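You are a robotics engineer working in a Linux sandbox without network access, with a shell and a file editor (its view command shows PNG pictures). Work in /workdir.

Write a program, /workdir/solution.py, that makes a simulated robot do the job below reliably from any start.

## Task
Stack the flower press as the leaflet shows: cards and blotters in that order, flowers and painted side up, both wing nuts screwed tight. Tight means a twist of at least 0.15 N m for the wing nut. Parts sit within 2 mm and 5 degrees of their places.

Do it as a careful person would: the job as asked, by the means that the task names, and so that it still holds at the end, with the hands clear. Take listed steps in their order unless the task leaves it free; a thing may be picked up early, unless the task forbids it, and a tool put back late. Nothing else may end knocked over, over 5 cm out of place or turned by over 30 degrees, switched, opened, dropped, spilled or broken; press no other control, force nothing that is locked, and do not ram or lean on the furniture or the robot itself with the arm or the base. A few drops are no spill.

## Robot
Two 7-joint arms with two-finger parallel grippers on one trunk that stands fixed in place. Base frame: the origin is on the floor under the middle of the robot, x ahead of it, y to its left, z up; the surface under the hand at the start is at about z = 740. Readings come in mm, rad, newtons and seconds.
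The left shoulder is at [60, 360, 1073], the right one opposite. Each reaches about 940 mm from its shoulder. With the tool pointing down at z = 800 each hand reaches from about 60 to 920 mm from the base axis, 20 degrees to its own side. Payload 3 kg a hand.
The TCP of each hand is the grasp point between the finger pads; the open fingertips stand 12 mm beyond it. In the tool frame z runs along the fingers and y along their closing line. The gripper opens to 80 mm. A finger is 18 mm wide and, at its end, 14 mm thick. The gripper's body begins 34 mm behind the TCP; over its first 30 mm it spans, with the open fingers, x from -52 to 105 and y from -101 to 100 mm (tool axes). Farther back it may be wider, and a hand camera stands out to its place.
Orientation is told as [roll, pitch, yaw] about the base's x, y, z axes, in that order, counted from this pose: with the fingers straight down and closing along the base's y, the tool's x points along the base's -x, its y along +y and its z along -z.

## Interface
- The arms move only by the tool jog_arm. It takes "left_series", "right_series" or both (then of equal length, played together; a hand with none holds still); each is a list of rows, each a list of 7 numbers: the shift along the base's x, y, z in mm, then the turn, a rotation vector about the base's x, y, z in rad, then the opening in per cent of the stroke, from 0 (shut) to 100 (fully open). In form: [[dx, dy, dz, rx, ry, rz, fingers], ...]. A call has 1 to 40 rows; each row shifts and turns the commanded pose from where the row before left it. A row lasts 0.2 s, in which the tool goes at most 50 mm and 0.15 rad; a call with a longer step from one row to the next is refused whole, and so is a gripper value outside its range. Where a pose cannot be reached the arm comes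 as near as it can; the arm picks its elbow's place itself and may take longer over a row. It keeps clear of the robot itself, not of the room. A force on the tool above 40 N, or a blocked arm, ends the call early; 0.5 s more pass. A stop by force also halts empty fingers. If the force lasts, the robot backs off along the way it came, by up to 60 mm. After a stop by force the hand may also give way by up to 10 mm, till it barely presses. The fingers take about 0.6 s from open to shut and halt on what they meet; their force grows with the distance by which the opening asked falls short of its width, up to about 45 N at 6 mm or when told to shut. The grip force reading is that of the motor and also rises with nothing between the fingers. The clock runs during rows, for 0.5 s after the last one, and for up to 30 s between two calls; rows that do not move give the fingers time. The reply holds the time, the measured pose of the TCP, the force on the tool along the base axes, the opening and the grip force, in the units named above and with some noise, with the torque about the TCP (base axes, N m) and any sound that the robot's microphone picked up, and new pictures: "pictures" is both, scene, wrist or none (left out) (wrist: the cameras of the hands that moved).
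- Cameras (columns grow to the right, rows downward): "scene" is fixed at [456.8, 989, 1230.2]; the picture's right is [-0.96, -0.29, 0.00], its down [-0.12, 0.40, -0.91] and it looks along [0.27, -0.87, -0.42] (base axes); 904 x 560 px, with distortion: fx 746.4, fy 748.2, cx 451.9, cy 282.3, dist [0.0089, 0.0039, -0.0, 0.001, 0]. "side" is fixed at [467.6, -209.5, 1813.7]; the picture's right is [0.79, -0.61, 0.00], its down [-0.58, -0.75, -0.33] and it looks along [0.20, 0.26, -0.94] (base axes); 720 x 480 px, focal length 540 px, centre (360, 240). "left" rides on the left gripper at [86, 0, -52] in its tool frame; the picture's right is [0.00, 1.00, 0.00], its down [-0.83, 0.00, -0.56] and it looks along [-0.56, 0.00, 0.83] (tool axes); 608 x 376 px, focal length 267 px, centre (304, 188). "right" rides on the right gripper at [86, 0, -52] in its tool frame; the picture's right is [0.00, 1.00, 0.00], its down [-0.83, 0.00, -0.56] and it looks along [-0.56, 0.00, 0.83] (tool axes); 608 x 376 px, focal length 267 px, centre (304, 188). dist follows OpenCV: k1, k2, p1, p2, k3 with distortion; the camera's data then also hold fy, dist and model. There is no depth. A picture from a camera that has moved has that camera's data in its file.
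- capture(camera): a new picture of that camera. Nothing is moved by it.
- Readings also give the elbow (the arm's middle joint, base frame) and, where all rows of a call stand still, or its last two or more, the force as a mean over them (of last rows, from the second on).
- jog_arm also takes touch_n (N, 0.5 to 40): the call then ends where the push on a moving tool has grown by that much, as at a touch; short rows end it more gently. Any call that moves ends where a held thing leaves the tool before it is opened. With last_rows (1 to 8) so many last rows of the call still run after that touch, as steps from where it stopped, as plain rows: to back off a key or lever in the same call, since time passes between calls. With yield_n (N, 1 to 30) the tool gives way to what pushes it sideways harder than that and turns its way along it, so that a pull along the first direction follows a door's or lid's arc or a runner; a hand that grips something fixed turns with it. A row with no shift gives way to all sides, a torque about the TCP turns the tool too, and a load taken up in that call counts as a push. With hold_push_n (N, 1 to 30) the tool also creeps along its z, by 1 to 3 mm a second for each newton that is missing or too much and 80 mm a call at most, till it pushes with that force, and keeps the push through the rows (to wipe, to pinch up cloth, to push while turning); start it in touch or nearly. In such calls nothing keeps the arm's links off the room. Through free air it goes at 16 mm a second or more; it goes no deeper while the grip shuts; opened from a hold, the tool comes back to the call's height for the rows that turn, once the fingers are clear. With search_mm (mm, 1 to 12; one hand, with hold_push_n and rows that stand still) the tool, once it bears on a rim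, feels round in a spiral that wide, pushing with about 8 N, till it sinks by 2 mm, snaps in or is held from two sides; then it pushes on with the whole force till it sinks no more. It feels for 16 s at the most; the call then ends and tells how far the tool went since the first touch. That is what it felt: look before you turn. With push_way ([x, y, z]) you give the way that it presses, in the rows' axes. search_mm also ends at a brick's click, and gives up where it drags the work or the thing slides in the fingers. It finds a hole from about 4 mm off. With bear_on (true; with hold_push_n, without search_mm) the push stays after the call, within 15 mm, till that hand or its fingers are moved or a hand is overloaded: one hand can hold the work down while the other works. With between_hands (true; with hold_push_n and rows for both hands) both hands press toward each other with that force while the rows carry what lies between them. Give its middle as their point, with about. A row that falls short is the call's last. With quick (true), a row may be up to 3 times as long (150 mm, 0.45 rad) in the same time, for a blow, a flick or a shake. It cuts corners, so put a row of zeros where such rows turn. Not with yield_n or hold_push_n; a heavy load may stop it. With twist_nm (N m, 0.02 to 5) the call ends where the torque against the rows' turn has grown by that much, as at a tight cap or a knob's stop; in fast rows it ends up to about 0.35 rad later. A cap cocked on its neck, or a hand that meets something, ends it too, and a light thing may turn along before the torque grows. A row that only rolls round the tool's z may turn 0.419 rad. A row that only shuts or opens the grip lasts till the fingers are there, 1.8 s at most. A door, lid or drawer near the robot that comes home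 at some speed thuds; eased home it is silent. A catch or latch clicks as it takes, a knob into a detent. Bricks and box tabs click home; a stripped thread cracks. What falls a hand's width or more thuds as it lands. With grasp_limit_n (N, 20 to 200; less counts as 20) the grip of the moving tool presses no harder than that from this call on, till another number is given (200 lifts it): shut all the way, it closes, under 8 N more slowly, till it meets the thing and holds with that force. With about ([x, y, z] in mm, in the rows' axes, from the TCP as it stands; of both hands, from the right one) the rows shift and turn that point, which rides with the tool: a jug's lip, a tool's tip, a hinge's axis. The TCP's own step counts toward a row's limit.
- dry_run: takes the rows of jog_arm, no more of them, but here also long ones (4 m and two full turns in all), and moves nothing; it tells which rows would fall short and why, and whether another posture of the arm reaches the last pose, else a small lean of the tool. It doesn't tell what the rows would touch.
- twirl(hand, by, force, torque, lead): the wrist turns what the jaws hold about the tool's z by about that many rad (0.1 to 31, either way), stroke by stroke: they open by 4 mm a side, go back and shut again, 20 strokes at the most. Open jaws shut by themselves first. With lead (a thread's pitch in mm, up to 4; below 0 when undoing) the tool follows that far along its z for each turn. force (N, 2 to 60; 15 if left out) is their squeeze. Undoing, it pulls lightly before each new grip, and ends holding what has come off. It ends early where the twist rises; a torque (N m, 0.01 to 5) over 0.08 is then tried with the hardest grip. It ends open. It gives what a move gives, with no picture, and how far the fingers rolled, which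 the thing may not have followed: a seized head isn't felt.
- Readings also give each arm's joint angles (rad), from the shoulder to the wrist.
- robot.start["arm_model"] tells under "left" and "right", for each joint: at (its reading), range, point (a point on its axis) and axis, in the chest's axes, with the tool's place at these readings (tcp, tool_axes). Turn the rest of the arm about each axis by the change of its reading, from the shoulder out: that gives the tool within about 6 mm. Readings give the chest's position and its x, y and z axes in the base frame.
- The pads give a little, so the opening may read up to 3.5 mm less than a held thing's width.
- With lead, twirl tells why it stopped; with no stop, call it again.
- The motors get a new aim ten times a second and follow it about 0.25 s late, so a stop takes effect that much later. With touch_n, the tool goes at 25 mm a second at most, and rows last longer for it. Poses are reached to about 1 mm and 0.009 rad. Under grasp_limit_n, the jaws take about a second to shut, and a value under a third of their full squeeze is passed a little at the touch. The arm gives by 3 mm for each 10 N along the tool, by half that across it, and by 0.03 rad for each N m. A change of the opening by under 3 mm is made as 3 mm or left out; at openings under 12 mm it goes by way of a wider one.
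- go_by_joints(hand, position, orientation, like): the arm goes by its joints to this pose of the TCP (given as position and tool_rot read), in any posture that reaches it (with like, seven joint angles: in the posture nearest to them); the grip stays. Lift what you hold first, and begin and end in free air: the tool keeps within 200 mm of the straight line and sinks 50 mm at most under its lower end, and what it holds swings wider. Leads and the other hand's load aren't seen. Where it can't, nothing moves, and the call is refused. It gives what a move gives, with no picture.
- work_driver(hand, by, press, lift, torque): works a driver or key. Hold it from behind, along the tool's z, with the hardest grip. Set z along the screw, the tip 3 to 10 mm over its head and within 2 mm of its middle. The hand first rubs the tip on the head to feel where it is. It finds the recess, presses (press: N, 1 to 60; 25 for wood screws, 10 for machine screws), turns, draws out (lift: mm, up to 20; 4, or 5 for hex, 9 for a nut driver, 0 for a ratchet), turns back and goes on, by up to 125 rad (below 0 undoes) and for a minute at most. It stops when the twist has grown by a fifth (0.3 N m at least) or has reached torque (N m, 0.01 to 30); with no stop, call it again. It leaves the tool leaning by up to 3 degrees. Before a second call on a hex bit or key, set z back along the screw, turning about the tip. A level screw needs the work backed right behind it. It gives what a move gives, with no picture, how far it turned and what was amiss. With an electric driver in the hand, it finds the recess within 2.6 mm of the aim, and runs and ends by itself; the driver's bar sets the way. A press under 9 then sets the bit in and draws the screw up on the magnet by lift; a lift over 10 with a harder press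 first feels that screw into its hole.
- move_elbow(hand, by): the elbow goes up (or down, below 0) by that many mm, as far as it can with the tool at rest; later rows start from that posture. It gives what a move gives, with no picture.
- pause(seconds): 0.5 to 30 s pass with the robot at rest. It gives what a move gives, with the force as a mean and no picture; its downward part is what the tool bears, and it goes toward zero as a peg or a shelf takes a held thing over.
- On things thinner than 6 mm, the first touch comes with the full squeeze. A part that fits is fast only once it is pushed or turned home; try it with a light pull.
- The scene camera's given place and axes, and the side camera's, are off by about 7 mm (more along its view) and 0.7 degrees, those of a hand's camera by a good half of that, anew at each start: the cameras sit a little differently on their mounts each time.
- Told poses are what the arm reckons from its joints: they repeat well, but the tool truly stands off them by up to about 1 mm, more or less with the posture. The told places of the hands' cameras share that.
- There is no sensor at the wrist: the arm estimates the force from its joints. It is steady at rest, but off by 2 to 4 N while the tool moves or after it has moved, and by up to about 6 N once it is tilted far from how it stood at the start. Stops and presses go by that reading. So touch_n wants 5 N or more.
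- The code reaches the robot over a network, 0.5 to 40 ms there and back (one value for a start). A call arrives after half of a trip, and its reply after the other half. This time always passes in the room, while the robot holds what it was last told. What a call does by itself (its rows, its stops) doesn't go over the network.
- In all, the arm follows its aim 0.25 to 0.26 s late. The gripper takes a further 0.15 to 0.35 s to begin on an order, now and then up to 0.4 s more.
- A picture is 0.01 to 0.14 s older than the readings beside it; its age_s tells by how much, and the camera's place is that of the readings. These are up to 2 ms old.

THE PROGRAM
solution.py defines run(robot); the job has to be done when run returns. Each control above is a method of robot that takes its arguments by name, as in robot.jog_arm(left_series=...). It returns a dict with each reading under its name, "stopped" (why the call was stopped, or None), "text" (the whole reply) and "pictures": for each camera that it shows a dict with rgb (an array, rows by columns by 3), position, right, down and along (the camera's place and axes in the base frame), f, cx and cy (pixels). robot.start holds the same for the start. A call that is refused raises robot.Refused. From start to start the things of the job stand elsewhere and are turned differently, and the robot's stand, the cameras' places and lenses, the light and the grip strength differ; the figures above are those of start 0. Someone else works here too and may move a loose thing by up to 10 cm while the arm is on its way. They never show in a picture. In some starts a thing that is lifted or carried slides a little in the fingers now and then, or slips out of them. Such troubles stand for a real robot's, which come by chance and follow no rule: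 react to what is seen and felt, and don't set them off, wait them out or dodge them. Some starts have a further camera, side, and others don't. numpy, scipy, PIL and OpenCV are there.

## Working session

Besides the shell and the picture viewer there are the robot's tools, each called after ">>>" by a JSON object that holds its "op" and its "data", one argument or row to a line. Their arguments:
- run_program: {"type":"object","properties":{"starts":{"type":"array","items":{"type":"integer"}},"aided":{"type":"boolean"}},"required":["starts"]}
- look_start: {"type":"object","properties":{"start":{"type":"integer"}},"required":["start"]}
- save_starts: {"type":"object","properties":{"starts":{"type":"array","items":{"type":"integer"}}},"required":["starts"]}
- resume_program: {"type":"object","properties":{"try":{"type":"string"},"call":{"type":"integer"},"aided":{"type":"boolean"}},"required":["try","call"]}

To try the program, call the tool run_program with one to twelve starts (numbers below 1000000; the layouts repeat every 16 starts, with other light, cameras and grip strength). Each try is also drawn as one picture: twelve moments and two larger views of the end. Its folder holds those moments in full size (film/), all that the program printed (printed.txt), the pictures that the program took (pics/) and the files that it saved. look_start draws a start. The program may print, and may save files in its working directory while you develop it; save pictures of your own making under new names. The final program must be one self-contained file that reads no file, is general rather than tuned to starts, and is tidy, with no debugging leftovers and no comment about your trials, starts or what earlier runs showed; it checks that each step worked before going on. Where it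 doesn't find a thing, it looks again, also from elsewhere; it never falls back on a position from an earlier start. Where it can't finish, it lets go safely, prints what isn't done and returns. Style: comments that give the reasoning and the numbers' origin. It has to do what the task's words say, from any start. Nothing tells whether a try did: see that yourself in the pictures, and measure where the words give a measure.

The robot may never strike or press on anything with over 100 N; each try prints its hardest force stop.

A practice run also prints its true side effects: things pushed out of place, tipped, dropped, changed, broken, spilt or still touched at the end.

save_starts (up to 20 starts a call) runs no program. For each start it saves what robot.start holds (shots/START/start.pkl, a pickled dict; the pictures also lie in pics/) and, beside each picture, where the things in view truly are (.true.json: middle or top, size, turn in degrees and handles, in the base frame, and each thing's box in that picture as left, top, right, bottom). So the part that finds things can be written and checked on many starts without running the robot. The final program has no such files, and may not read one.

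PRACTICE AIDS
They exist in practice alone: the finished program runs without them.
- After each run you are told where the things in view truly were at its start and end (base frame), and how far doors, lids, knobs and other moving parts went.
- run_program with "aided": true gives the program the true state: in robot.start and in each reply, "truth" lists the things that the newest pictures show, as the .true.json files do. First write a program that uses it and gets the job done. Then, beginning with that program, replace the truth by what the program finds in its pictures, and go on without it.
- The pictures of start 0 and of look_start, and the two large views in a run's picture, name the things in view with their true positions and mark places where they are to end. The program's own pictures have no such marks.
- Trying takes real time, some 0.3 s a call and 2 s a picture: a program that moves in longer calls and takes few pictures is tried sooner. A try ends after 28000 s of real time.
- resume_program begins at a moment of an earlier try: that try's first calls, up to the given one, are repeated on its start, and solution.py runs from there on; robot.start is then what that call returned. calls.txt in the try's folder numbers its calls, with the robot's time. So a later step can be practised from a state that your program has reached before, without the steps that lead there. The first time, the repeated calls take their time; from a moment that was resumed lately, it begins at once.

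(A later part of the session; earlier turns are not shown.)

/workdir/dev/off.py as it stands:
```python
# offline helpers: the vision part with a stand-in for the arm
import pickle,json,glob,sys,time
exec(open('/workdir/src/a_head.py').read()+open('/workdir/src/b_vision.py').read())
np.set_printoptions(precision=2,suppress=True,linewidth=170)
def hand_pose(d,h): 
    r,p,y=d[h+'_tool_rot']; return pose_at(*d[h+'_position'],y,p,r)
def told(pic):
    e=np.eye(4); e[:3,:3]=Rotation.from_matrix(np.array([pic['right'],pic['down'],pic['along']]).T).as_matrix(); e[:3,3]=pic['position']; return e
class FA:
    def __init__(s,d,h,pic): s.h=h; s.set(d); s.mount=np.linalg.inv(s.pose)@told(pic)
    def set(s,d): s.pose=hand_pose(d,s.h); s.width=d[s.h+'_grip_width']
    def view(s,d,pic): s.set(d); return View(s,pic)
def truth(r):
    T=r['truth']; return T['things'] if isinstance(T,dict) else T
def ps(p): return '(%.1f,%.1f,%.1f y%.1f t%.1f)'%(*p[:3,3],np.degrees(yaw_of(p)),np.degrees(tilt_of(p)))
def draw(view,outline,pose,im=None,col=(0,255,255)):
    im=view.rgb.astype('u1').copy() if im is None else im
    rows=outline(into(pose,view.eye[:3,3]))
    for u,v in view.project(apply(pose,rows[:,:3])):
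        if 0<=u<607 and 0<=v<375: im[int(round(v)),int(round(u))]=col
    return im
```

```bash
cd /workdir && cat src/c_arm.py
```

```text
# ------------------------------------------------------------------- the arms

TIPS = 12.0         # the fingertips stand this far below the TCP
TRAVEL_Z = 835.0    # here they pass 6 mm over a nut that sits on top of a bolt
ROW_S = 0.2
# By the arm's model, the wrist lies 207 mm behind the TCP and 88 mm off the
# tool's axis, and gets 719 mm from the shoulder at most.  Of that reach of
# 807 mm, some is kept as a bend for steadiness.
WRIST_BACK, WRIST_OFF, REACH = 207.0, 88.0, 790.0
# The hand as boxes (lowest corner, highest corner): its body, and its camera.
HAND_BOXES = (((-45, -103, 33), (54, 103, 130)), ((-108, -40, 39), (-45, 40, 130)))


class Arm:
    """One arm with its hand and camera.  replies[-1] is the robot's latest reply."""

    def __init__(self, robot, replies, side):
        self.robot, self.replies, self.side = robot, replies, side
        self.sign = 1 if side == "left" else -1
        self.shoulder = np.array([60.0, 360.0 * self.sign, 1073.0])
        self.opening = self.width  # as last asked; 0 while gripping
        picture, eye = robot.start["pictures"][side], np.eye(4)
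        axes = np.array([picture["right"], picture["down"], picture["along"]]).T
        eye[:3, :3], eye[:3, 3] = Rotation.from_matrix(axes).as_matrix(), picture["position"]
        self.mount = np.linalg.inv(self.pose) @ eye

    def read(self, name):
        return self.replies[-1][f"{self.side}_{name}"]

    @property
    def pose(self):
        return pose_at(*self.read("position"), *self.read("tool_rot")[::-1])

    @property
    def width(self):
        return self.read("grip_width")

    @property
    def force(self):
        return np.array(self.read("contact_force"))

    # What the arm can do where.

    def bearing(self, pose):
        return np.arctan2(pose[1, 3] - self.shoulder[1], pose[0, 3] - self.shoulder[0])

    def mid_yaw(self, pose):
        """The yaw at which the wrist is in the middle of its range of 2 x 164 degrees."""
        return self.bearing(pose) - self.sign * np.pi / 4

    def handy(self, pose):
        """Of a part's two poses, the one that the wrist takes more easily."""
        return facing(pose, self.mid_yaw(pose))

    def stretch(self, pose):
        """How much of its reach the arm needs for this pose of the hand."""
        x, y, z = into(pose, self.shoulder)
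        return np.hypot(np.hypot(x, y) - WRIST_OFF, z - WRIST_BACK) + WRIST_OFF

    def reaches(self, pose, spare=0.0):
        return (self.stretch(pose) + spare <= REACH
                and abs(wrap(yaw_of(pose) - self.mid_yaw(pose))) < np.radians(156))

    def pulled_in(self, pose):
        """The pose, drawn level toward the shoulder till it is within reach."""
        bearing = self.bearing(pose)
        while self.stretch(pose) > REACH:
            pose = shifted(pose, -5 * np.cos(bearing), -5 * np.sin(bearing))
        return pose

    # Moving.

    def jog(self, rows, **options):
        """Play rows of (shift, turn) with the present opening.  Says why they stopped early."""
        series = [[*map(float, row), min(self.opening / 0.8, 100.0)] for row in rows]
        for first in range(0, len(series), 40):
            reply = self.robot.jog_arm(**{f"{self.side}_series": series[first:first + 40]}, **options)
            self.replies[:] = [reply]
            if reply["stopped"]:
                if "left the tool" in reply["stopped"]:
                    raise Mishap("it slipped out of the fingers")
                return reply["stopped"]
        return None

    def rows_to(self, target, speed, spin=0.7):
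        """Straight rows from the measured pose to target, the yaw going by the wrist's middle."""
        ends = []
        for pose in (self.pose, target):
            yaw = self.mid_yaw(pose) + wrap(yaw_of(pose) - self.mid_yaw(pose))
            lean = Rotation.from_matrix(pose[:3, :3] @ pose_at(yaw=-yaw)[:3, :3]).as_rotvec()
            ends.append(np.r_[pose[:3, 3], lean, yaw])
        way = ends[1] - ends[0]
        turn = np.linalg.norm(way[3:6]) + abs(way[6])
        count = int(max(np.linalg.norm(way[:3]) / speed, turn / spin) / ROW_S) + 1
        path = np.linspace(*ends, count + 1)
        turns = Rotation.from_rotvec(path[:, 3:6]) * Rotation.from_rotvec(path[:, 6:] * (0, 0, 1))
        return np.c_[np.diff(path[:, :3], axis=0), (turns[1:] * turns[:-1].inv()).as_rotvec()]

    def off(self, target):
        """How far the hand is from target; a turn counts as at 80 mm from the TCP."""
        error = np.linalg.inv(self.pose) @ target
        return max(np.linalg.norm(error[:3, 3]), 80 * Rotation.from_matrix(error[:3, :3]).magnitude())

    def go(self, target, speed=220.0, within=3.0):
        """Go through free air and come to rest there.

        An arm may fall short without saying so, and lands about 1 mm off
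        anyway, so the readings are checked and the rest is made up.
        """
        for _ in range(4):
            stopped = self.jog(np.r_[self.rows_to(target, speed), np.zeros((1, 6))])
            if stopped:
                raise Mishap(f"the {self.side} arm was stopped: {stopped}")
            if self.off(target) < within:
                return
        if self.off(target) > 3.0:
            raise Mishap(f"the {self.side} arm can't get there")

    def roll_back(self, target):
        """Turn counter-clockwise on the spot to target's yaw; a plain roll may go twice as fast."""
        angle = (yaw_of(target) - yaw_of(self.pose) + 1) % (2 * np.pi) - 1
        count = int(abs(angle) / 0.3) + 1
        self.jog([(0, 0, 0, 0, 0, angle / count)] * count)

    def feel(self, target, speed=12.0, force=6.0):
        """Go slowly toward target; says whether something was touched on the way."""
        return bool(self.jog(self.rows_to(target, speed), touch_n=force))

    def bear_down(self, push):
        """Press straight down on what is held.

        The arm gives at its joints, so a push comes with an outward shove of a
        third of it, enough to slide the press.  Drawing the aim back takes
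        that away, by 3 N for each mm.
        """
        idle, bearing = self.force, self.bearing(self.pose)
        shove = -push / 3 * np.array([np.cos(bearing), np.sin(bearing)])
        for _ in range(4):
            self.jog([(*shove / 3 / 3, 0, 0, 0, 0)] * 3 + [(0,) * 6] * 3, hold_push_n=push)
            shove = (self.force - idle)[:2]
            if np.linalg.norm(shove) < 2.5:
                break

    def grip(self, force):
        self.opening = 0.0
        self.jog(np.zeros((3, 6)), grasp_limit_n=force)

    def open(self, opening):
        self.opening = min(opening, 80.0)
        self.jog(np.zeros((3, 6)))

    def rise(self, z=TRAVEL_Z, speed=100.0):
        if self.pose[2, 3] < z - 3:
            self.go(at_height(self.pose, z), speed)

    def look(self):
        return View(self, self.robot.capture(camera=self.side)["pictures"][self.side])


def hand_points(pose):
    """Points on the underside of the hand's body and camera."""
    return apply(pose, np.concatenate([
        box(np.linspace(low[0], high[0], 5), np.linspace(low[1], high[1], 9), (low[2], low[2] + 30))
        for low, high in HAND_BOXES]))


def hand_gap(pose, points):
    """How far the hand's body and camera stay from the points; 0 if they meet one."""
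    local = into(pose, points)
    return min(np.linalg.norm(local - local.clip(low, high), axis=1).min() for low, high in HAND_BOXES)


def finger_points(pose, opening):
    """Points under both fingertips, which are 18 mm wide and 14 mm thick."""
    across = opening / 2 + np.array([0, 7, 14])
    return apply(pose, box((-9, 0, 9), np.r_[across, -across], (-TIPS,)))
```

```bash
cd /workdir && cat src/d_job.py
```

```text
# -------------------------------------------------------------------- the job

NUT_GRIP = 17.0     # the TCP's height over a nut's foot: the pads span the boss and the wings
NUT_OPENING = 48.0  # clears the wings, which span 34 mm
CARRY_Z = 822.0     # a sheet in hand then passes 18 mm over the bolts
TRIES = 7


def on_rails(board, pose):
    return tilt_of(pose) < 0.03 and abs(pose[2, 3] - board.thick - RAILS) < 2


class Job:
    def __init__(self, robot):
        replies = [robot.start]
        self.left, self.right = self.arms = [Arm(robot, replies, side) for side in ("left", "right")]
        self.busy = None      # the arm that is out over the table
        self.table = None     # the outline of the table's top
        self.leaflet = None
        self.press = None     # the base's pose, taken at the height of the bolts' tips
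        self.sheets = []      # [board, pose] of the parts still to be stacked
        self.nuts = []        # where the loose nuts were seen last
        self.stack = [BASE]
        self.held = None      # the pose, in the hand's axes, of the board in hand
        self.home = None      # where the sheet being laid may be put back
        self.lost = False     # whether the part being fitted has been in the hand already
        self.turned = 0.0     # how far the nut being screwed on has been turned
        self.tight = []       # the bolts, as +1 or -1 along the press, that are done

    def run(self):
        self.survey()
        self.retry("bring the base within reach", self.settle_base)
        for board in ORDER:
            self.lay(board)
        for end in (1, -1):
            self.turned, self.lost = 0.0, False
            self.retry("screw a wing nut on", self.fit_wing_nut, end)
            self.tight.append(end)

    def retry(self, what, step, *arguments):
        for _ in range(TRIES):
            try:
                return step(*arguments)
            except Mishap as why:
                print(f"Trying again to {what}: {why}.")
                self.let_go()
        raise Trouble(f"could not {what}")

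    # ---- moving about

    def use(self, arm):
        """Only one hand is over the table at a time; the other waits at its side."""
        if self.busy not in (arm, None):
            self.park(self.busy)
        self.busy = arm

    def park(self, arm):
        self.travel(arm, pose_at(430, 480 * arm.sign, 980, -arm.sign * np.pi / 2))

    def travel(self, arm, target, speed=220.0, within=3.0):
        """Go to a pose over the table without passing over the parts' tops or the leaflet."""
        low = min(target[2, 3], TRAVEL_Z)
        arm.rise(low)
        # A hand turning with a sheet in it sweeps 150 mm; sideways moves keep that much room.
        if self.leaflet is not None and arm.off(target) > 40:
            for pose in (arm.pose, target):
                over = into(self.leaflet, pose[:3, 3])[0] + 150 - (pose[2, 3] - TABLE) * LEAFLET_LEAN
                if over > 15:
                    arm.go(shifted(pose, *-over * self.leaflet[:2, 0]), speed, within=10)
        arm.go(target, speed, within)

    def let_go(self):
        """After a mishap: set down what may still be held, open and get clear."""
        arm = self.busy
        if arm.opening == 0 and arm.width > 5 and arm.pose[2, 3] > TABLE + 30:
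            arm.feel(at_height(arm.pose, TABLE + 18), speed=20)
        arm.open(arm.width + 14)
        arm.rise()

    @property
    def stack_top(self):
        # The blotters settle to 2.8 mm.
        return TABLE + sum(2.8 if board.thick == 3 else board.thick for board in self.stack)

    def bolt(self, end):
        return self.press @ pose_at(end * BOLT_X)

    def in_leaflet(self, points, margin):
        """Which points are behind the leaflet's face, or within margin of it."""
        if self.leaflet is None:
            return np.zeros(np.shape(points)[:-1], bool)
        local = into(self.leaflet, points)
        return ((local[..., 0] + margin > local[..., 2] * LEAFLET_LEAN)
                & (abs(local[..., 1]) < LEAFLET_HALF + margin))

    def hand_fits(self, pose):
        """Whether the hand's body and camera stay off the table, the leaflet and the press."""
        points = hand_points(pose)
        press = np.r_[box((-BOLT_X, BOLT_X), (0,), (0, -10, -20, -30, -40)),
                      box(np.linspace(-100, 100, 11), (-30, 30), (self.stack_top - BOLT_TOP,))]
        for end in self.tight:
            press = np.r_[press, circle(17, self.stack_top + NUT_HEIGHT - BOLT_TOP, 8) + (end * BOLT_X, 0, 0)]
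        return (points[:, 2].min() > TABLE + 20 and not self.in_leaflet(points, 8).any()
                and hand_gap(pose, apply(self.press, press)) > 4)

    def on_table(self, pose, margin=0.0):
        return (cv2.pointPolygonTest(self.table, tuple(map(float, pose[:2, 3])), True) > margin
                and not self.in_leaflet(at_height(pose, TABLE)[:3, 3], 0))

    def nearest_arm(self, pose):
        return min(self.arms, key=lambda arm: arm.stretch(level(pose)))

    # ---- the first look round

    def survey(self):
        for arm in self.arms:
            arm.opening = 80.0
            arm.go(pose_at(500, 50 + 270 * arm.sign, 1050))
        views = [arm.look() for arm in self.arms]
        self.take_stock(views)
        self.park(self.right)
        for arm in self.arms:
            # The sheets in the middle of this arm's range come first, the pale pansy last.
            sheets = sorted(self.sheets, key=lambda sheet: abs(arm.stretch(sheet[1]) - 600)
                            + 300 * (sheet[0] is PANSY))
            if not any(self.calibrate_camera(arm, *sheet) for sheet in sheets[:4]):
                raise Trouble(f"could not calibrate the {arm.side} camera")
        # The fingers hide the back of the table from the first two places, so the hand
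        # now leans forward.  With the cameras true, the first pictures tell more, too.
        for x, y, lean in ((700, 120, 0.3), (700, 330, 0.3), (660, -100, 0.3), (450, 100, 0), (450, 480, 0)):
            views.append(self.look_down(self.nearest_arm(pose_at(x, y + 20)), x, y, lean=lean))
            self.take_stock(views)
            if self.leaflet is None:
                self.leaflet = spot_leaflet(views[-1], [pose for board, pose in self.sheets if board is TOP])
            if len(self.sheets) == len(ORDER) and self.leaflet is not None:
                break
        if self.press is None:
            raise Trouble("could not find the base")
        spots = sorted((spot for view in views for spot in spot_nuts(view)), key=lambda spot: -spot[0])
        self.nuts = self.loose_nuts(pose for _, pose in spots)[:2]

    def look_down(self, arm, x, y, z=1030.0, lean=0.0):
        self.use(arm)
        arm.opening = 80.0
        self.travel(arm, arm.pulled_in(pose_at(x, y, z, pitch=-lean)))
        return arm.look()

    def take_stock(self, views):
        plan = whole_table()
        bare = self.bare_table(views, plan)
        _, labels, stats, _ = cv2.connectedComponentsWithStats(bare)
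        top = labels == 1 + stats[1:, cv2.CC_STAT_AREA].argmax()
        self.table = cv2.convexHull(plan.xy[top].astype(np.float32))

        def best(board, count):
            spots = [(score, view, pose) for view in views
                     for score, pose in spot_boards(view, board, RAILS + board.thick, plan)
                     if score > 0.47 and self.on_table(pose, 10)]
            kept = []
            for _, view, pose in sorted(spots, key=lambda spot: -spot[0]):
                if all((abs(into(other, pose[:3, 3])[:2]) > (150, 45)).any() for _, other in kept):
                    kept.append((view, pose))
            return kept[:count]

        self.sheets = [[board, pose] for board in (PANSY, FERN, DAISY, TOP) for _, pose in best(board, 1)]
        wood = best(CARD, 5)
        if wood:
            wood.sort(key=lambda spot: redness(*spot))
            self.press = level(wood[0][1], BOLT_TOP)
            self.sheets += [[CARD, pose] for _, pose in wood[1:]]

    def bare_table(self, views, plan):
        """1 where a view shows the bare table top and no view shows anything else."""
        seen = np.array([plan.of(view, view.likeness("table"), TABLE, unseen=0.5)
                         for view in views])
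        bare = np.uint8((seen.max(0) > 0.6) & (seen.min(0) > 0.3))
        return cv2.morphologyEx(bare, cv2.MORPH_CLOSE, np.ones((3, 3)))  # drops specks

    def calibrate_camera(self, arm, board, guess):
        """Look at one sheet from five poses; says whether the views agree.

        Turning the hand shows where the camera sits, changing the height shows
        how it is tilted, and shifting sideways shows how it is turned.
        """
        self.use(arm)
        guess, told, views, poses = arm.handy(guess), arm.mount, [], []
        across = arm.sign * np.pi / 2  # turned by this, the camera is between the sheet and the robot
        for x, z, yaw in ((-40, 880, 0), (-15, 815, 0), (-50, 850, across), (50, 850, across),
                          (20, 835, 2 * across)):
            hand = level(guess, z) @ pose_at(x, yaw=yaw)
            if not arm.reaches(hand):
                continue
            self.travel(arm, hand)
            views.append(arm.look())
            spots = spot_boards(views[-1], board, RAILS + board.thick, around(guess),
                                yaw_of(guess) + np.radians(np.arange(-12, 13, 2)))
            spots = [pose for _, pose in spots if apart(pose, guess) < 35]
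            if not spots:
                return False
            poses.append(fit_outline(views[-1], board_outline(board), spots[0],
                                     np.array([4, 4, 6, 0.03, 0.015, 0.015]), (16, 10, 6, 3, 2))[0])
            if len(poses) == 1:
                guess = poses[0]
        if len(views) > 3 and calibrate(arm, views, board, poses) < 0.7:
            return True
        arm.mount = told
        return False

    # ---- finding a board again

    def stand_off(self, arm):
        """The TCP's place along a board that brings the camera 15 mm short of the hole.

        So it sees the hole, and a bolt through it, even with the board in hand.
        """
        return pose_at(-BOLT_X - 15 - arm.mount[0, 3])

    def inspect(self, arm, board, guess, measure=measure_board):
        """Measure a board from straight above.  Gives its pose, or None."""
        self.use(arm)
        arm.opening = board.width + 14
        for _ in range(3):
            guess = arm.handy(guess)
            self.travel(arm, arm.pulled_in(level(guess, TRAVEL_Z) @ self.stand_off(arm)))
            pose = measure(arm.look(), board, guess)
            if pose is None or (apart(pose, guess) < 6 and abs(wrap(yaw_of(pose) - yaw_of(guess))) < 0.06):
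                break
            guess = pose
        return pose

    def sightings(self, arm, board, near, heights):
        """Rough poses of a board as seen from high up, first round the place near, then all over."""
        x, y = near[:2, 3]
        for eye_x, eye_y in ((x - 70, y), (500, 50 + 250 * arm.sign), (600, 50), (500, 50 - 250 * arm.sign)):
            eye = pose_at(eye_x, eye_y, 1000)
            view = self.look_down(arm if arm.stretch(eye) < REACH + 60 else self.nearest_arm(eye), *eye[:3, 3])
            spots = [(score - apart(pose, near) / 600, pose) for z in heights
                     for score, pose in spot_boards(view, board, z, Plan(eye_x + 120, eye_y, 300, 400, 3.0))
                     if self.on_table(pose, -20)]
            tried = []
            for _, guess in sorted(spots, key=lambda spot: -spot[0]):
                if len(tried) < 3 and all(apart(guess, other) > 30 for other in tried):
                    tried.append(guess)
                    yield guess

    def search(self, arm, board, near):
        """Look for a loose sheet; it may lie on the table, on a rest or on the press."""
        for guess in self.sightings(arm, board, near, (745, 765, 790)):
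            pose = self.inspect(self.arm_for(board, guess), board, guess)
            if pose is not None and self.is_loose(pose):
                return pose
        raise Mishap(f"the {board.name} is not to be seen")

    def measure_press(self, arm):
        """Find the press with this arm's own camera, from where it will lay a sheet.

        The arm's own errors are then the same in measuring and in laying.
        """
        top, was = self.stack[-1], at_height(self.press, self.stack_top)
        for guess in chain([was], self.sightings(arm, top, was, [self.stack_top])):
            # Nobody moves a thing by more than 100 mm.
            pose = self.inspect(arm, top, guess, measure_stack) if apart(guess, was) < 150 else None
            if pose is not None:
                self.press = facing(level(pose, BOLT_TOP), yaw_of(was))
                return
        raise Mishap("the press is not to be seen")

    # ---- taking and putting down boards

    def take_board(self, arm, board, pose):
        """Grip a board by its long edges."""
        # The tips go 5 mm below the underside, so the board may slide a little and still be held.
        grasp = arm.handy(pose) @ self.stand_off(arm) @ pose_at(z=TIPS - 5 - board.thick)
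        if board is BASE:  # in the middle, and high enough for the camera to pass over the bolt
            grasp = level(arm.handy(pose), TABLE + 18)
        lowest = finger_points(grasp, board.width + 14)[:, 2].min()
        grasp = shifted(grasp, z=max(0.0, TABLE + 0.2 - lowest))
        arm.go(shifted(grasp, z=24), 120, within=0.8)
        arm.feel(grasp, speed=20)
        arm.grip(20)  # the lightest grip, so that a card doesn't buckle
        if abs(arm.width - board.width + 0.6) > 3:
            raise Mishap(f"the fingers missed the {board.name}")
        self.held = np.linalg.inv(arm.pose) @ arm.handy(pose) @ pose_at(y=into(arm.handy(pose), arm.pose[:3, 3])[1])

    def put_board(self, arm, board, place):
        """Put the board in hand down at the pose place."""
        hand = arm.handy(place) @ np.linalg.inv(self.held)
        self.travel(arm, at_height(hand, max(arm.pose[2, 3], hand[2, 3] + 10)), 120)
        arm.go(shifted(hand, z=8), 80)
        arm.feel(shifted(hand, z=0.5))
        arm.open(board.width + 14)
        arm.rise()

    def draw_in(self, arm, board, pose):
        """Slide a sheet that is out of reach nearer along its rails.

        It is gripped by its nearer end, which juts out over the rails, and
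        the hand leans outward, which gains 3 mm of reach for each degree.
        """
        pose = arm.handy(level(pose))
        side = np.sign(np.sin(arm.bearing(pose) - yaw_of(pose)))  # the far edge, along its y
        inward, opening = -side * pose[:3, 1], board.width + 14
        end = min((pose @ pose_at(x, z=-board.thick / 2) for x in (-BOLT_X, BOLT_X)), key=arm.stretch)
        for lean in np.radians(np.arange(13)):
            hand = end @ pose_at(roll=side * lean) @ pose_at(z=TIPS - 5 - board.thick / 2)
            hand = hand @ pose_at(z=max(0.0, TABLE + 2 - finger_points(hand, opening)[:, 2].min()))
            if arm.reaches(hand):
                break
        if not (arm.reaches(hand, spare=-10) and self.hand_fits(hand)):
            raise Trouble(f"the {board.name} is out of reach")
        pull = 20.0
        while arm.stretch(shifted(pose, *pull * inward)) > REACH - 15:
            pull += 5
        arm.opening = opening
        self.travel(arm, at_height(hand, TRAVEL_Z))
        arm.go(hand @ pose_at(z=24), 120, within=1.5)
        arm.feel(hand, speed=20)
        arm.grip(20)
        arm.feel(shifted(arm.pose, *pull * inward), speed=25, force=10)
        arm.open(opening)
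        arm.rise()
        return shifted(pose, *pull * inward)

    # ---- the base

    def free_room(self, view, ignore=()):
        """A function that tells how far points are from anything but bare table."""
        plan = whole_table()
        bare = self.bare_table([view], plan)
        for outline in ignore:
            fill(bare, plan.index(outline), 1)
        for board, pose in self.sheets:
            fill(bare, plan.index(apply(pose, box((-100, 100), (-28, 28), (0,)))), 0)
        bare[self.in_leaflet(np.dstack([plan.xy, np.full(bare.shape, TABLE)]), 0)] = 0
        room = cv2.distanceTransform(bare, cv2.DIST_L2, 5) * plan.cell

        def room_at(points):
            flat = plan.index(points).reshape(-1, points.shape[-2], 2)
            return sample(room, flat, outside=0.0).min(1).reshape(points.shape[:-2])
        return room_at

    def workable(self, press):
        """Whether both hands can lay sheets here, and a hand can spin on each bolt."""
        press = level(press, TABLE + 25)
        bolts = [press @ pose_at(end * BOLT_X) for end in (1, -1)]
        return (all(arm.stretch(press) < REACH - 14 for arm in self.arms)
                and all(self.nearest_arm(bolt).stretch(bolt) < REACH - 20 for bolt in bolts)
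                and not any(self.in_leaflet(at_height(bolt, BOLT_TOP + 35)[:3, 3], 130) for bolt in bolts))

    def settle_base(self):
        """Leave the base where it is if that will do; else shift it as little as will."""
        for _ in range(4):
            arm = self.nearest_arm(self.press)
            self.measure_press(arm)
            view = self.look_down(arm, self.press[0, 3] - 130, self.press[1, 3])
            room_at = self.free_room(view, [apply(self.press, box((-114, 114), (-42, 42), (0,)))])
            site = self.choose_site(room_at)
            if site is None:
                return
            self.measure_press(arm)
            self.take_board(arm, BASE, at_height(self.press, self.stack_top))
            arm.go(shifted(arm.pose, z=24), 60)  # clear of the nuts
            hand = facing(at_height(site, self.stack_top), yaw_of(arm.pose)) @ np.linalg.inv(self.held)
            arm.go(shifted(hand, z=24), 80)
            self.press = site
            arm.go(shifted(hand, z=8), 60)
            arm.feel(hand)
            arm.open(BASE.width + 14)
            arm.rise()
        raise Trouble("found no good place for the base")

    def choose_site(self, room_at):
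        """The nearest workable place with bare table round it; None if the base may stay."""
        rim = box(np.linspace(-100, 100, 11), (-30, 0, 30), (0,))
        fingers = box((-20, 0, 20), (-48, 48), (0,))
        if self.workable(self.press) and not any(
                (abs(into(self.press, nut[:3, 3])[:2]) < (40, 66)).all() for nut in self.nuts):
            return None
        steps = np.arange(-200, 201, 10.0)
        moves = sorted(box(steps, steps, np.radians(np.arange(-90, 91, 10))),
                       key=lambda move: np.hypot(*move[:2]) + 90 * abs(move[2]))
        for margin in (16, 8):
            for x, y, turn in moves:
                site = shifted(self.press, x, y) @ pose_at(yaw=turn)
                if (room_at(apply(site, rim)) > margin and room_at(apply(site, fingers)) > 4
                        and all(self.workable(shifted(site, *nudge)) for nudge in ((6, 6), (6, -6)))):
                    return site
        raise Trouble("found no free place for the base")

    # ---- the sheets

    def lay(self, board):
        choices = [sheet for sheet in self.sheets if sheet[0] is board]
        if not choices:
            arm = self.left if board is CARD else self.right
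            choices = [[board, self.retry(f"find the {board.name}", self.search, arm, board,
                                          pose_at(700, 50 + 300 * arm.sign), self.is_loose)]]
            self.sheets += choices
        sheet = min(choices, key=lambda sheet: sheet[1][0, 3])
        self.home, self.lost = sheet[1], False
        self.retry(f"lay the {board.name}", self.try_to_lay, sheet)
        self.sheets = [other for other in self.sheets if other is not sheet]
        self.stack.append(board)

    def is_loose(self, pose):
        """Whether a board is something else than the top of the stack."""
        return apart(pose, self.press) > 3 or pose[2, 3] > self.stack_top + 1.8

    def is_seated(self, arm, board):
        """Whether the sheet is seen on top of the stack, with a bolt through its hole."""
        place = at_height(self.press, self.stack_top + board.thick)
        return self.inspect(arm, board, place, measure_stack) is not None

    def locate_sheet(self, sheet):
        """Measure the sheet where it was, or wherever it has got to.  Gives the arm over it."""
        board, guess = sheet
        pose = self.inspect(self.arm_for(board, guess), board, guess)
        if pose is None or not self.is_loose(pose):
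            pose = self.search(self.busy, board, guess)
        sheet[1] = pose
        return self.busy

    def arm_for(self, board, pose):
        arm = self.left if board is CARD else self.right
        return arm if arm.stretch(level(pose)) < REACH - 10 else self.nearest_arm(pose)

    def try_to_lay(self, sheet):
        board = sheet[0]
        if self.lost:
            # The sheet has been in the hand, and may now be on the press or hide it.
            if apart(sheet[1], self.press) < 40 and self.is_seated(self.busy, board):
                return
            arm = self.locate_sheet(sheet)
            if apart(sheet[1], self.home) > 30 and (apart(sheet[1], self.press) < 190 or not on_rails(*sheet)):
                self.carry(arm, sheet, self.put_board, self.home)
                sheet[1] = self.home
        arm = self.arm_for(board, sheet[1])
        self.measure_press(arm)
        if self.locate_sheet(sheet) is not arm:
            raise Mishap(f"the {board.name} has moved")
        if not arm.reaches(arm.handy(level(sheet[1])) @ self.stand_off(arm)):
            sheet[1] = self.draw_in(arm, *sheet)
            self.locate_sheet(sheet)
        if on_rails(*sheet) and apart(sheet[1], self.press) > 100:
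            self.home = sheet[1]
        self.carry(arm, sheet, self.thread)
        sheet[1] = at_height(self.press, self.stack_top + board.thick)
        if not self.is_seated(arm, board):
            raise Mishap(f"the {board.name} doesn't lie flat on the stack")

    def carry(self, arm, sheet, step, *arguments):
        """Take the sheet up and do step with it.

        If that fails with the sheet still in hand, it goes back to its rest;
        if it has fallen, it is to be looked for under the hand.
        """
        board, self.lost = sheet[0], True
        self.take_board(arm, *sheet)
        try:
            arm.rise(CARRY_Z, 60)
            try:
                step(arm, board, *arguments)
            except Mishap:
                if arm.opening == 0 and arm.width > board.width - 5:
                    arm.rise(CARRY_Z, 40)
                    self.put_board(arm, board, self.home)
                raise
        except Mishap:
            sheet[1] = level(arm.pose @ self.held, RAILS + board.thick)
            raise

    def thread(self, arm, board):
        """Bring the held sheet's holes over the bolts, lower it down them and let it go."""
        press = arm.handy(self.press)

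        def hand_for(underside, nudge=np.eye(4)):
            return at_height(press, underside + board.thick) @ nudge @ np.linalg.inv(self.held)

        self.travel(arm, at_height(hand_for(BOLT_TOP), CARRY_Z), 150)
        # If it catches, the far hole, which can't be seen, is the likelier one to be off.
        for far, along in ((0, 0), (1.2, 0), (-1.2, 0), (0, 1), (0, -1)):
            held = measure_held(arm.look(), board, self.held)
            if held is None:
                raise Mishap("it can't be measured in the hand")
            self.held = held
            if tilt_of(self.held) > 0.07:  # to level it, the camera would have to dip onto a bolt
                raise Mishap("it hangs askew in the fingers")
            nudge = pose_at(along, far / 2, yaw=far / (2 * BOLT_X))
            arm.go(hand_for(BOLT_TOP + 4, nudge), 60, within=0.3)
            touched = arm.feel(shifted(arm.pose, z=-12), speed=8)
            view = arm.look()
            now, quality = fit_outline(view, board_outline(board), view.hand @ self.held,
                                       IN_HAND * (0.1, 1, 1, 1, 1, 1), (22, 14, 8, 4, 2.5, 2))
            # A hole that missed its bolt tips the sheet or pushes it up in the fingers.
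            holes = apply(now, [(-BOLT_X, 0, -board.thick), (BOLT_X, 0, -board.thick)])
            if holes[:, 2].max() < BOLT_TOP - (2.5 if touched else 4):
                break
            arm.go(shifted(arm.pose, z=BOLT_TOP + 8 - holes[:, 2].min()), 40)
        else:
            raise Mishap("its holes don't go over the bolts")
        # The fingers are as far apart as the sheets below are wide, so they stop above them.
        lowest = min(holes[:, 2].min(), arm.pose[2, 3] - TIPS)
        arm.feel(shifted(arm.pose, z=self.stack_top + 1.5 - lowest), speed=22, force=8)
        arm.open(board.width + 10)
        arm.rise()
```

```bash
cd /workdir && cat src/e_nuts.py; cat dev/tail.py; cat dev/ed.py
```

```text
    # ---- the wing nuts

    def loose_nuts(self, spots):
        """Of brass spots, best first, those that are on the table and not part of something."""
        kept = []
        for pose in spots:
            painted = any((abs(into(sheet, pose[:3, 3])[:2]) < (100, 30)).all() for _, sheet in self.sheets)
            if self.on_table(pose) and not painted and all(apart(pose, other) > 25 for other in kept):
                kept.append(pose)
        return kept

    def find_nut(self, end):
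        """A loose nut's pose and a view of the table round it."""
        self.nuts.sort(key=lambda nut: apart(nut, self.bolt(end)))
        places = [(*nut[:2, 3], 930) for nut in self.nuts] + [(650, y, 1030) for y in (50, 300, -200)]
        for x, y, z in places:
            view = self.look_down(self.nearest_arm(pose_at(x, y)), min(x + 20, 760), y, z)
            found = []
            for floor in (TABLE, self.stack_top):  # a nut may have fallen on the top board
                for guess in self.loose_nuts(pose for _, pose in spot_nuts(view, floor)):
                    on_press = (abs(into(self.press, guess[:3, 3])[:2]) < (100, 28)).all()
                    if on_press == (floor > TABLE) and not self.is_fitted(view, guess):
                        found.append(measure_nut(view, guess))
            found = [pose for pose, overlap in found if overlap > 0.6]
            if found:
                return min(found, key=lambda nut: apart(nut, pose_at(x, y))), view
        raise Mishap("no loose wing nut is to be seen")

    def is_fitted(self, view, spot):
        """Whether a brass spot is one of the nuts that are on their bolts already."""
        seen = view.unproject(view.project(apply(spot, (0, 0, 9))), self.stack_top + 9)
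        return any(np.linalg.norm(seen[:2] - self.bolt(end)[:2, 3]) < 16 for end in self.tight)

    def nut_grasps(self, nut, arms, turns=(0,), leans=(0,)):
        """(arm, hand pose) for all grasps of the nut that are in reach and hit nothing."""
        for lean in np.radians(leans):
            for turn in np.radians(turns):
                for arm in arms:
                    ahead = arm.handy(level(nut) @ pose_at(yaw=turn))
                    for hand in (ahead, ahead @ pose_at(yaw=np.pi)):
                        hand = hand @ pose_at(z=NUT_GRIP + 4 * abs(lean), pitch=lean)
                        if arm.reaches(hand) and self.hand_fits(hand):
                            yield arm, hand

    def take_nut(self, arm, nut, hand, opening):
        """Look at the nut from just above the grasp, correct the grasp by that, and grip."""
        grasp = np.linalg.inv(nut) @ hand
        self.use(arm)
        arm.opening = 60.0
        self.travel(arm, at_height(hand, TRAVEL_Z))
        arm.go(shifted(hand, z=36) if self.hand_fits(shifted(hand, z=36)) else arm.pose, 120)
        seen, overlap = fit_nut(arm.look(), [nut], np.array([3, 3, 0, 0.2, 0, 0]))
        if overlap < 0.45 or apart(seen, nut) > 6:
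            raise Mishap("the nut is not where it was")
        hand = seen @ grasp
        arm.opening = opening
        arm.go(shifted(hand, z=18), 60, within=0.3)
        arm.feel(shifted(arm.pose, z=-18), speed=20)
        arm.grip(30)
        if not 8 < arm.width < 37:
            raise Mishap("the fingers missed the nut")

    def fetch_nut(self, nut, view, arms):
        """Shift a nut that can't be taken squarely where it is to a place where it can."""
        room_at = self.free_room(view, [apply(nut, circle(30, 0))])
        # The closing pads swing wings that are up to 30 degrees off into line; at 90 they pinch their tips.
        grasps = self.nut_grasps(nut, sorted(self.arms, key=lambda arm: arm.stretch(nut)),
                                 (0, 15, -15, 90, 30, -30), (0, 8, -8, 16, 22, 28, 32))
        arm, hand = next(((arm, hand) for arm, hand in grasps
                          if nut[2, 3] > TABLE or room_at(finger_points(hand, 42)) > 0), (None, None))
        if arm is None:
            raise Mishap("there is no room to take the nut")
        self.take_nut(arm, nut, hand, 42.0)
        hand = arm.pose
        wings = yaw_of(hand) + (np.pi / 2 if arm.width > 22 else 0)
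        steps = np.arange(-300, 301, 15.0)
        for shift in sorted(box(steps, steps, (TABLE - nut[2, 3],)), key=np.linalg.norm):
            place, there = pose_at(*(nut[:3, 3] + shift), wings), shifted(hand, *shift)
            if (room_at(place[None, :3, 3]) > 38 and arm.reaches(there) and self.hand_fits(there)
                    and all(any(self.nut_grasps(shifted(place, x, y), arms))
                            for x, y in ((12, 12), (12, -12), (-12, 12), (-12, -12)))):
                break
        else:
            raise Mishap("there is no free place for the nut")
        way = np.linspace(nut[:3, 3], place[:3, 3], 20)
        skim = room_at(way) > 25 and all(self.hand_fits(shifted(hand, *(point - way[0]))) for point in way)
        high = hand[2, 3] + 5 if skim else TRAVEL_Z
        arm.go(at_height(hand, high), 60)
        arm.go(at_height(there, high), 80)
        arm.go(shifted(there, z=5), 60)
        arm.feel(there, speed=8)
        arm.open(NUT_OPENING)
        arm.rise()
        self.nuts = [other for other in self.nuts if apart(other, nut) > 30] + [place]

    def fit_wing_nut(self, end):
        arm = self.nearest_arm(self.bolt(end))
        self.measure_press(arm)
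        nut = self.nut_on_bolt(arm, end) if self.lost else None
        if nut is None:
            self.turned = 0.0
            arm = self.bring_nut(end)
            nut = self.nut_on_bolt(arm, end)
        if nut is None:
            raise Mishap("the nut has not stayed on the bolt")
        self.screw_down(arm, nut)

    def bring_nut(self, end):
        """Take a loose nut and start it on the bolt.  Gives the arm that did it."""
        bolt = self.bolt(end)
        arms = [arm for arm in self.arms if arm.stretch(bolt) < REACH - 20] or [self.nearest_arm(bolt)]
        for _ in range(3):
            nut, view = self.find_nut(end)
            room_at = self.free_room(view, [apply(nut, circle(30, 0))])
            grasps = self.nut_grasps(nut, sorted(arms, key=lambda arm: arm.stretch(nut)))
            arm, hand = next(((arm, hand) for arm, hand in grasps
                              if nut[2, 3] > TABLE or room_at(finger_points(hand, 24)) > 0), (None, None))
            if arm is not None:
                break
            self.fetch_nut(nut, view, arms)
        else:
            raise Mishap("the nut can't be taken squarely")
        self.take_nut(arm, nut, hand, 24.0)
        taken, self.lost = arm.pose, True
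        self.nuts = [other for other in self.nuts if apart(other, nut) > 30]
        try:
            self.start_nut(arm, end)
        except Mishap:
            if arm.opening == 0 and arm.width > 2:  # still in hand: back to where it stood
                self.travel(arm, at_height(taken, TRAVEL_Z), 150)
                arm.go(shifted(taken, z=12), 80)
                arm.feel(taken)
                arm.open(NUT_OPENING)
            self.nuts.append(level(arm.pose, TABLE))
            raise
        return arm

    def start_nut(self, arm, end):
        """Set the nut in hand on the bolt's tip and give it its first half turn."""
        nominal = pose_at(z=-NUT_GRIP)
        before = measure_held_nut(arm.look(), nominal)
        # From this yaw both wrists can turn half round; the look is across the arm, so it needs no more reach.
        over = pose_at(*self.bolt(end)[:3, 3], arm.bearing(self.bolt(end)) + np.pi / 2)
        arm.rise(speed=60)
        self.travel(arm, at_height(over, TRAVEL_Z) @ pose_at(-arm.mount[0, 3] - 22), 150)
        view = arm.look()
        top, quality = fit_outline(view, board_outline(TOP), at_height(self.press, self.stack_top), LYING)
        if quality < 0.55 or apart(top, self.press) > 6:
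            raise Mishap("the press is not where it was")
        hole = level(top, BOLT_TOP) @ pose_at(end * BOLT_X)
        tip = scan_bolt(view, hole, 7, 1.0, 1.0)
        over[:3, 3] = (hole[:3, 3] + tip) / 2
        after = measure_held_nut(view, before)
        held = after @ np.linalg.inv(before) @ nominal
        print("  nut in hand", _ps(before), _ps(after), _ps(held), "top q%.2f" % quality, "hole", into(self.bolt(end), hole[:3, 3]).round(1), "tip", into(self.bolt(end), tip).round(1))
        held = nominal
        # The jaws centre the nut sideways, so it is likelier to be off along the wings.
        for x, y in ((0, 0), (1.4, 0), (-1.4, 0), (0, 1.3), (0, -1.3), (2.8, 0), (-2.8, 0),
                     (1.4, 1.3), (1.4, -1.3), (-1.4, 1.3), (-1.4, -1.3)):
            hand = over @ pose_at(x, y) @ np.linalg.inv(held)
            arm.go(shifted(hand, z=6), 60, within=0.3)
            arm.feel(shifted(arm.pose, z=-12.5), speed=6, force=5)
            print("  nut try", x, y, "sunk %.1f" % (hand[2, 3] - arm.pose[2, 3]))
            if hand[2, 3] - arm.pose[2, 3] > 2.4:  # the bore takes the tip 4 mm deep; a miss stays on top
                break
        else:
            raise Mishap("the nut doesn't go on the bolt")
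        self.turn_nut(arm, np.pi, 0.2, push=6)

    def turn_nut(self, arm, angle, step, push, **options):
        """Turn the nut clockwise, pushing down, and let it go.  Says whether it resisted."""
        if push > 10:
            arm.bear_down(push)
        count, start = int(np.ceil(angle / step)), yaw_of(arm.pose)
        stopped = arm.jog([(0, 0, 0, 0, 0, -angle / count)] * count, hold_push_n=push, **options)
        self.turned += (start - yaw_of(arm.pose) + 0.1) % (2 * np.pi) - 0.1
        print("  stroke %.2f" % (self.turned / np.pi), arm.pose[:3, 3].round(1), arm.force, (stopped or "")[:40])
        arm.open(NUT_OPENING)
        arm.jog([(0, 0, 0.85 * push, 0, 0, 0)])  # pushing has left the arm's aim that much too low
        return bool(stopped)

    def nut_on_bolt(self, arm, end):
        """The pose of the nut on this bolt, or None."""
        bolt = self.bolt(end)
        arm.opening = 60.0
        self.travel(arm, pose_at(*bolt[:2, 3], TRAVEL_Z, arm.bearing(bolt) - np.pi / 2) @ pose_at(50))
        nut, overlap = measure_nut(arm.look(), at_height(bolt, self.nut_foot))
        print("  on bolt", into(bolt, nut[:3, 3]).round(1), "%.2f" % overlap, "turned %.1f" % (self.turned / np.pi))
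        return nut if overlap > 0.5 and apart(nut, bolt) < 6 else None

    @property
    def nut_foot(self):
        """A nut catches 6 turns, of 1 mm each, over the finished stack."""
        return self.stack_top + max(6.0 - self.turned / (2 * np.pi), 0.0)

    def screw_down(self, arm, nut):
        """Run the nut down in half turns and tighten it.

        Nothing holds the press but its friction on the table, so near the seat
        the hand bears down with 26 N, which holds 0.5 N m, and turns slowly
        till the twist has grown by 0.27 N m.  That reading scatters by 0.1 N m,
        so short strokes follow, and three more of them must end the same way.
        """
        middle, wings, stops = arm.bearing(nut), yaw_of(nut), 0
        while self.turned < 18 * np.pi:
            # The wrist turns from 90 degrees left of the bearing to 90 degrees right of it.
            ahead = (wings - middle + np.radians(70)) % np.pi - np.radians(70)
            hand = pose_at(*nut[:2, 3], self.nut_foot + NUT_GRIP, middle + ahead)
            arm.opening = NUT_OPENING
            if apart(arm.pose, hand) > 10:
                arm.go(at_height(hand, TRAVEL_Z))
            else:
                arm.roll_back(hand)
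            arm.go(hand, 60, within=0.7)
            near_seat = self.turned > 8.3 * np.pi
            arm.grip(200 if near_seat else 30)
            if abs(arm.width - 11.2) > 3:
                raise Mishap("the fingers missed the nut's boss")
            angle, step = (0.6, 0.06) if stops else (min(ahead + np.pi / 2, np.pi), 0.08)
            if near_seat:
                resisted = self.turn_nut(arm, angle, step, push=26, twist_nm=0.27)
            else:
                resisted = self.turn_nut(arm, angle, 0.2, push=6)
            stops = stops + 1 if resisted else max(stops - 1, 0)
            if stops == 4:
                arm.rise()
                return
            wings = yaw_of(arm.pose) + 0.08 * resisted  # a tight nut lags behind the soft pads
        raise Trouble("a wing nut turns without getting tight")

    def leave(self):
        """Let go of whatever is held and take both hands away from the table."""
        if self.busy is not None:
            if self.busy.opening == 0:
                self.let_go()
            self.park(self.busy)


def run(robot):
    job = Job(robot)
    try:
        job.run()
        print("The press is stacked and both wing nuts are tight.")
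    except (Trouble, Mishap, robot.Refused) as why:
        left = [board.name for board in ORDER[len(job.stack) - 1:]] + ["wing nut"] * (2 - len(job.tight))
        print(f"Stopped: {why}.  Not done: {', '.join(left)}.")
    try:
        job.leave()
    except (Mishap, robot.Refused) as why:
        print(f"The hand could not be taken away: {why}.")


# ---- development harness (not part of the final program)
import pickle, traceback, time as _time
_run = run
import builtins
_T = []
def print(*a):
    line = ' '.join(map(str, a)); _T.append(line)
    if not line.startswith(('[', '  ')): builtins.print(line[:400] if 'Traceback' not in line and 'File' not in line else line)
def _ps(p): return None if p is None else '(%.1f,%.1f,%.1f y%.1f t%.1f)' % (*p[:3, 3], np.degrees(yaw_of(p)), np.degrees(tilt_of(p)))
class _Rec:
    def __init__(s, r): s.r = r; s.start = r.start; s.Refused = r.Refused; s.log = [('start', {}, s.strip(r.start))]; s.t = 0
    def strip(s, x):
        x = dict(x); x['pictures'] = {k: {**v, 'rgb': cv2.imencode('.png', v['rgb'])[1] if 0 else None} for k, v in (x.get('pictures') or {}).items()}; return x
    def __getattr__(s, n):
        def call(**kw):
            x = getattr(s.r, n)(**kw); s.log.append((n, kw, s.strip(x))); s.t = x.get('time_s', s.t); return x
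        return call
def _trace(owner, name, fmt):
    f = owner[name] if isinstance(owner, dict) else getattr(owner, name)
    def g(*a, **k):
        r = f(*a, **k); print('[%d t%.0f] %s %s' % (len(_R.log) - 1, _R.t, name, fmt(r, *a))); return r
    owner.__setitem__(name, g) if isinstance(owner, dict) else setattr(owner, name, g)
_G = globals()
_M = {}
_trace(_G, 'calibrate', lambda r, arm, *a: '%s %.2f %s' % (arm.side, r, _M.__setitem__(arm.side, arm.mount) or arm.mount[:3, 3].round(1)))
_trace(_G, 'measure_board', lambda r, v, b, g: '%s %s' % (b.name, _ps(r)))
_trace(_G, 'measure_held', lambda r, v, b, h: '%s was %s' % (_ps(r), _ps(h)))
_trace(_G, 'measure_stack', lambda r, v, b, g: '%s %s %s' % (v.arm.side, b.name, _ps(r)))
_trace(_G, 'measure_nut', lambda r, *a: '%s q%.2f' % (_ps(r[0]), r[1]))
_trace(Job, 'survey', lambda r, j: 'press %s leaflet %s sheets %d nuts %s' % (j.press is not None and _ps(j.press), j.leaflet is not None and _ps(j.leaflet), len(j.sheets), [n[:2, 3].round().tolist() for n in j.nuts]))
_trace(Job, 'choose_site', lambda r, *a: r is not None and _ps(r))
_trace(Job, 'draw_in', lambda r, *a: _ps(r))
_trace(Job, 'fetch_nut', lambda r, j, *a: _ps(j.nuts[-1]))
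Job.inspect.__defaults__ = (measure_board,)
_S = []; _retry = Job.retry
def _snap(j, what, step, *a):
    import copy
    _S.append(dict(call=len(_R.log) - 1, what=what, busy=j.busy and j.busy.side, arms=[(x.mount, x.opening) for x in j.arms],
                   state=copy.deepcopy({k: v for k, v in vars(j).items() if k not in ('left', 'right', 'arms', 'busy', 'sheets', 'stack')}),
                   sheets=[(b.name, p) for b, p in j.sheets], stack=len(j.stack)))
    print('[%d t%.0f] STEP %s' % (len(_R.log) - 1, _R.t, what))
    return _retry(j, what, step, *a)
Job.retry = _snap
def _restore(robot, S):
    start = dict(robot.start)
    for side in ('left', 'right'):
        r = robot.capture(camera=side); start.setdefault('pictures', {})[side] = r['pictures'][side]
    robot.start = start
    j = Job(robot); vars(j).update(S['state']); j.busy = S['busy'] and getattr(j, S['busy'])
    for x, (m, o) in zip(j.arms, S['arms']): x.mount, x.opening = m, o; _M[x.side] = m
    j.sheets = [[[b for b in ORDER if b.name == n][0], p] for n, p in S['sheets']]; j.stack = [BASE, *ORDER][:S['stack']]
    return j
def run(robot):
    global _R
    _R = _Rec(robot)
    try: _run(_R)
    except Exception: print(traceback.format_exc()[-1500:])
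    print('END t=%.0f calls=%d' % (_R.t, len(_R.log)))
    open('trace.txt', 'w').write('\n'.join(_T) + '\n')
    pickle.dump(_R.log, open('log.pkl', 'wb')); pickle.dump(_M, open('mounts.pkl', 'wb')); pickle.dump(_S, open('snaps.pkl', 'wb'))

def sub(f,a,b,n=1):
    s=open(f).read(); assert s.count(a)>=1,(f,a); assert n==0 or s.count(a)==n,(f,a,s.count(a)); open(f,'w').write(s.replace(a,b))
def between(f,a,b,new):
    s=open(f).read(); i=s.index(a); j=s.index(b,i); open(f,'w').write(s[:i]+new+s[j:])
H,V,A,J,N,T=['/workdir/'+f for f in ('src/a_head.py','src/b_vision.py','src/c_arm.py','src/d_job.py','src/e_nuts.py','dev/tail.py')]
```

```bash
cd /workdir && ls dev runs && cat dev/rp.py && cat dev/t_room.py && cat dev/base.py | head -60 && cat dev/e8.py
```

```text
dev:
base.py
calls.py
col.py
e1.py
e2.py
e3.py
e4.py
e5.py
e6.py
e7.py
e8.py
ed.py
fit0.py
jv.py
mont.py
mounts.pkl
nutlib.py
off.py
rp.py
t_coarse.py
t_col2.py
t_fine.py
t_geo.py
t_held.py
t_leaf.py
t_moved.py
t_nut.py
t_rake.py
t_rake2.py
t_room.py
t_stack.py
t_stock.py
t_tone.py
tail.py

runs:
003_start0
004_start1
005_start1
006_start1
007_start1
008_start0
008_start1
008_start6
008_start8
009_start1
010_start1
011_start1
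012_start1
013_start1
014_start0
014_start4
015_start0
015_start12
015_start3
015_start4
015_start5
015_start7
016_start4
017_start19
017_start21
017_start23
017_start4
018_start19
019_start19
# offline access to a run: Run('014_start0').view(286)
import sys; sys.path.insert(0,'/workdir/dev')
from off import *
import os,re
class Run:
    def __init__(s,name):
        s.dir='/workdir/runs/'+name; s.log=pickle.load(open(s.dir+'/log.pkl','rb')); s.mount={}
        for h in('left','right'):
            d=s.log[0][2]; s.mount[h]=np.linalg.inv(hand_pose(d,h))@told(d['pictures'][h])
        if os.path.exists(s.dir+'/mounts.pkl'): s.mount.update(pickle.load(open(s.dir+'/mounts.pkl','rb')))
        s.files=dict(zip(s.shots(),[f for f in sorted(glob.glob(s.dir+'/pics/*.png'),key=lambda f:int(os.path.basename(f).split('_')[0])) if not os.path.basename(f).startswith('000')]))
    def state(s,n,h):
        for k in range(n,-1,-1):
            if h+'_position' in s.log[k][2]: return s.log[k][2]
    def shots(s): return [n for n,l in enumerate(s.log) if l[0]=='capture']
    def view(s,n):
        h=s.log[n][1]['camera']; pic=dict(s.log[n][2]['pictures'][h])
        pic['rgb']=cv2.imread(s.files[n])[...,::-1]
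        d=s.state(n,h); a=FA(d,h,pic); a.side=h; a.mount=s.mount[h]; v=a.view(d,pic); v.raw=pic['rgb']; return v
    def truth(s,n):
        for k in range(n,-1,-1):
            if s.log[k][2].get('truth'): return truth(s.log[k][2])
from rp import *
ims=[]
for name,n in [(a.split(':')[0],int(a.split(':')[1])) for a in sys.argv[1:]]:
    v=Run(name).view(n); l=v.likeness('table'); im=v.raw.copy(); im2=im.copy(); im2[l<0.6]=im2[l<0.6]*np.array([0.3,0.3,1.0])
    ims.append(np.hstack([im,im2]))
cv2.imwrite('/tmp/a.png',np.vstack(ims)[...,::-1])
import numpy as np, json, pickle, math
from scipy.spatial.transform import Rotation as Rot
R0=np.diag([-1.,1.,-1.])
def Rz(a): return Rot.from_rotvec([0,0,a]).as_matrix()
class Bot:
    def __init__(s,robot):
        s.r=robot; s.last=robot.start; s.grip={'left':100.,'right':100.}; s.log=[]
        s.cmd={h:s.pose(h) for h in('left','right')}
    def pose(s,h):
        return np.array(s.last[h+'_position'],float), Rot.from_euler('xyz',s.last[h+'_tool_rot']).as_matrix()
    def show(s,h,tag=''):
        l=s.last
        print(tag,'t=%.1f'%l['time_s'],h,l[h+'_position'],l[h+'_tool_rot'],'F',l[h+'_contact_force'],'T',l[h+'_wrist_torque'],'w',l[h+'_grip_width'],'g',l[h+'_grasp_force'],'stop',l['stopped'])
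    def move(s,h,p,R=None,grip=None,step=40,rstep=0.14,tail=0,**kw):
        p0,Rc=s.cmd[h]
        if R is None: R=Rc
        if grip is not None: s.grip[h]=grip
        d=np.array(p,float)-p0; w=Rot.from_matrix(R@Rc.T).as_rotvec()
        n=max(1,int(np.ceil(max(np.linalg.norm(d)/step,np.linalg.norm(w)/rstep))))
        rows=[[*(d/n),*(w/n),s.grip[h]]]*n+[[0]*6+[s.grip[h]]]*tail
        rows=[[float(x) for x in r] for r in rows]
        while rows:
            s.last=s.r.jog_arm(**{h+'_series':rows[:40]},**kw); rows=rows[40:]
            if s.last['stopped']: break
        s.cmd[h]=(np.array(p,float),R) if not s.last['stopped'] else s.pose(h)
        return s.last
    def snap(s,c,tag=''):
        r=s.r.capture(camera=c)
        s.log.append((tag,c,r,{k:v for k,v in s.last.items() if k!='pictures'}))
        return r
    def save(s): pickle.dump(s.log,open('log.pkl','wb'))
def things(r,name): return [t for t in (r['truth']['things'] if isinstance(r['truth'],dict) else r['truth']) if t['name']==name]
def run(robot):
    b=Bot(robot); h='right'
    b.move(h,[620,-270,900],Rz(np.pi/2),grip=40)
    for lean in (40,50,60,-20,-28,-36):
        R=Rot.from_euler('xyz',[0,np.radians(lean),np.pi/2]).as_matrix()
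        b.move(h,[620,-270,860],R,tail=2)
        b.move(h,[620,-270,800],R,tail=2,step=20)
        b.move(h,[620,-270,745],R,step=3,touch_n=5); l=b.last
        print(lean,l['right_position'],l['right_contact_force'],l['right_wrist_torque'],(l['stopped'] or '')[:40])
        if lean in(50,-28): b.snap('scene')
        b.move(h,[620,-270,860],R,step=20)
```

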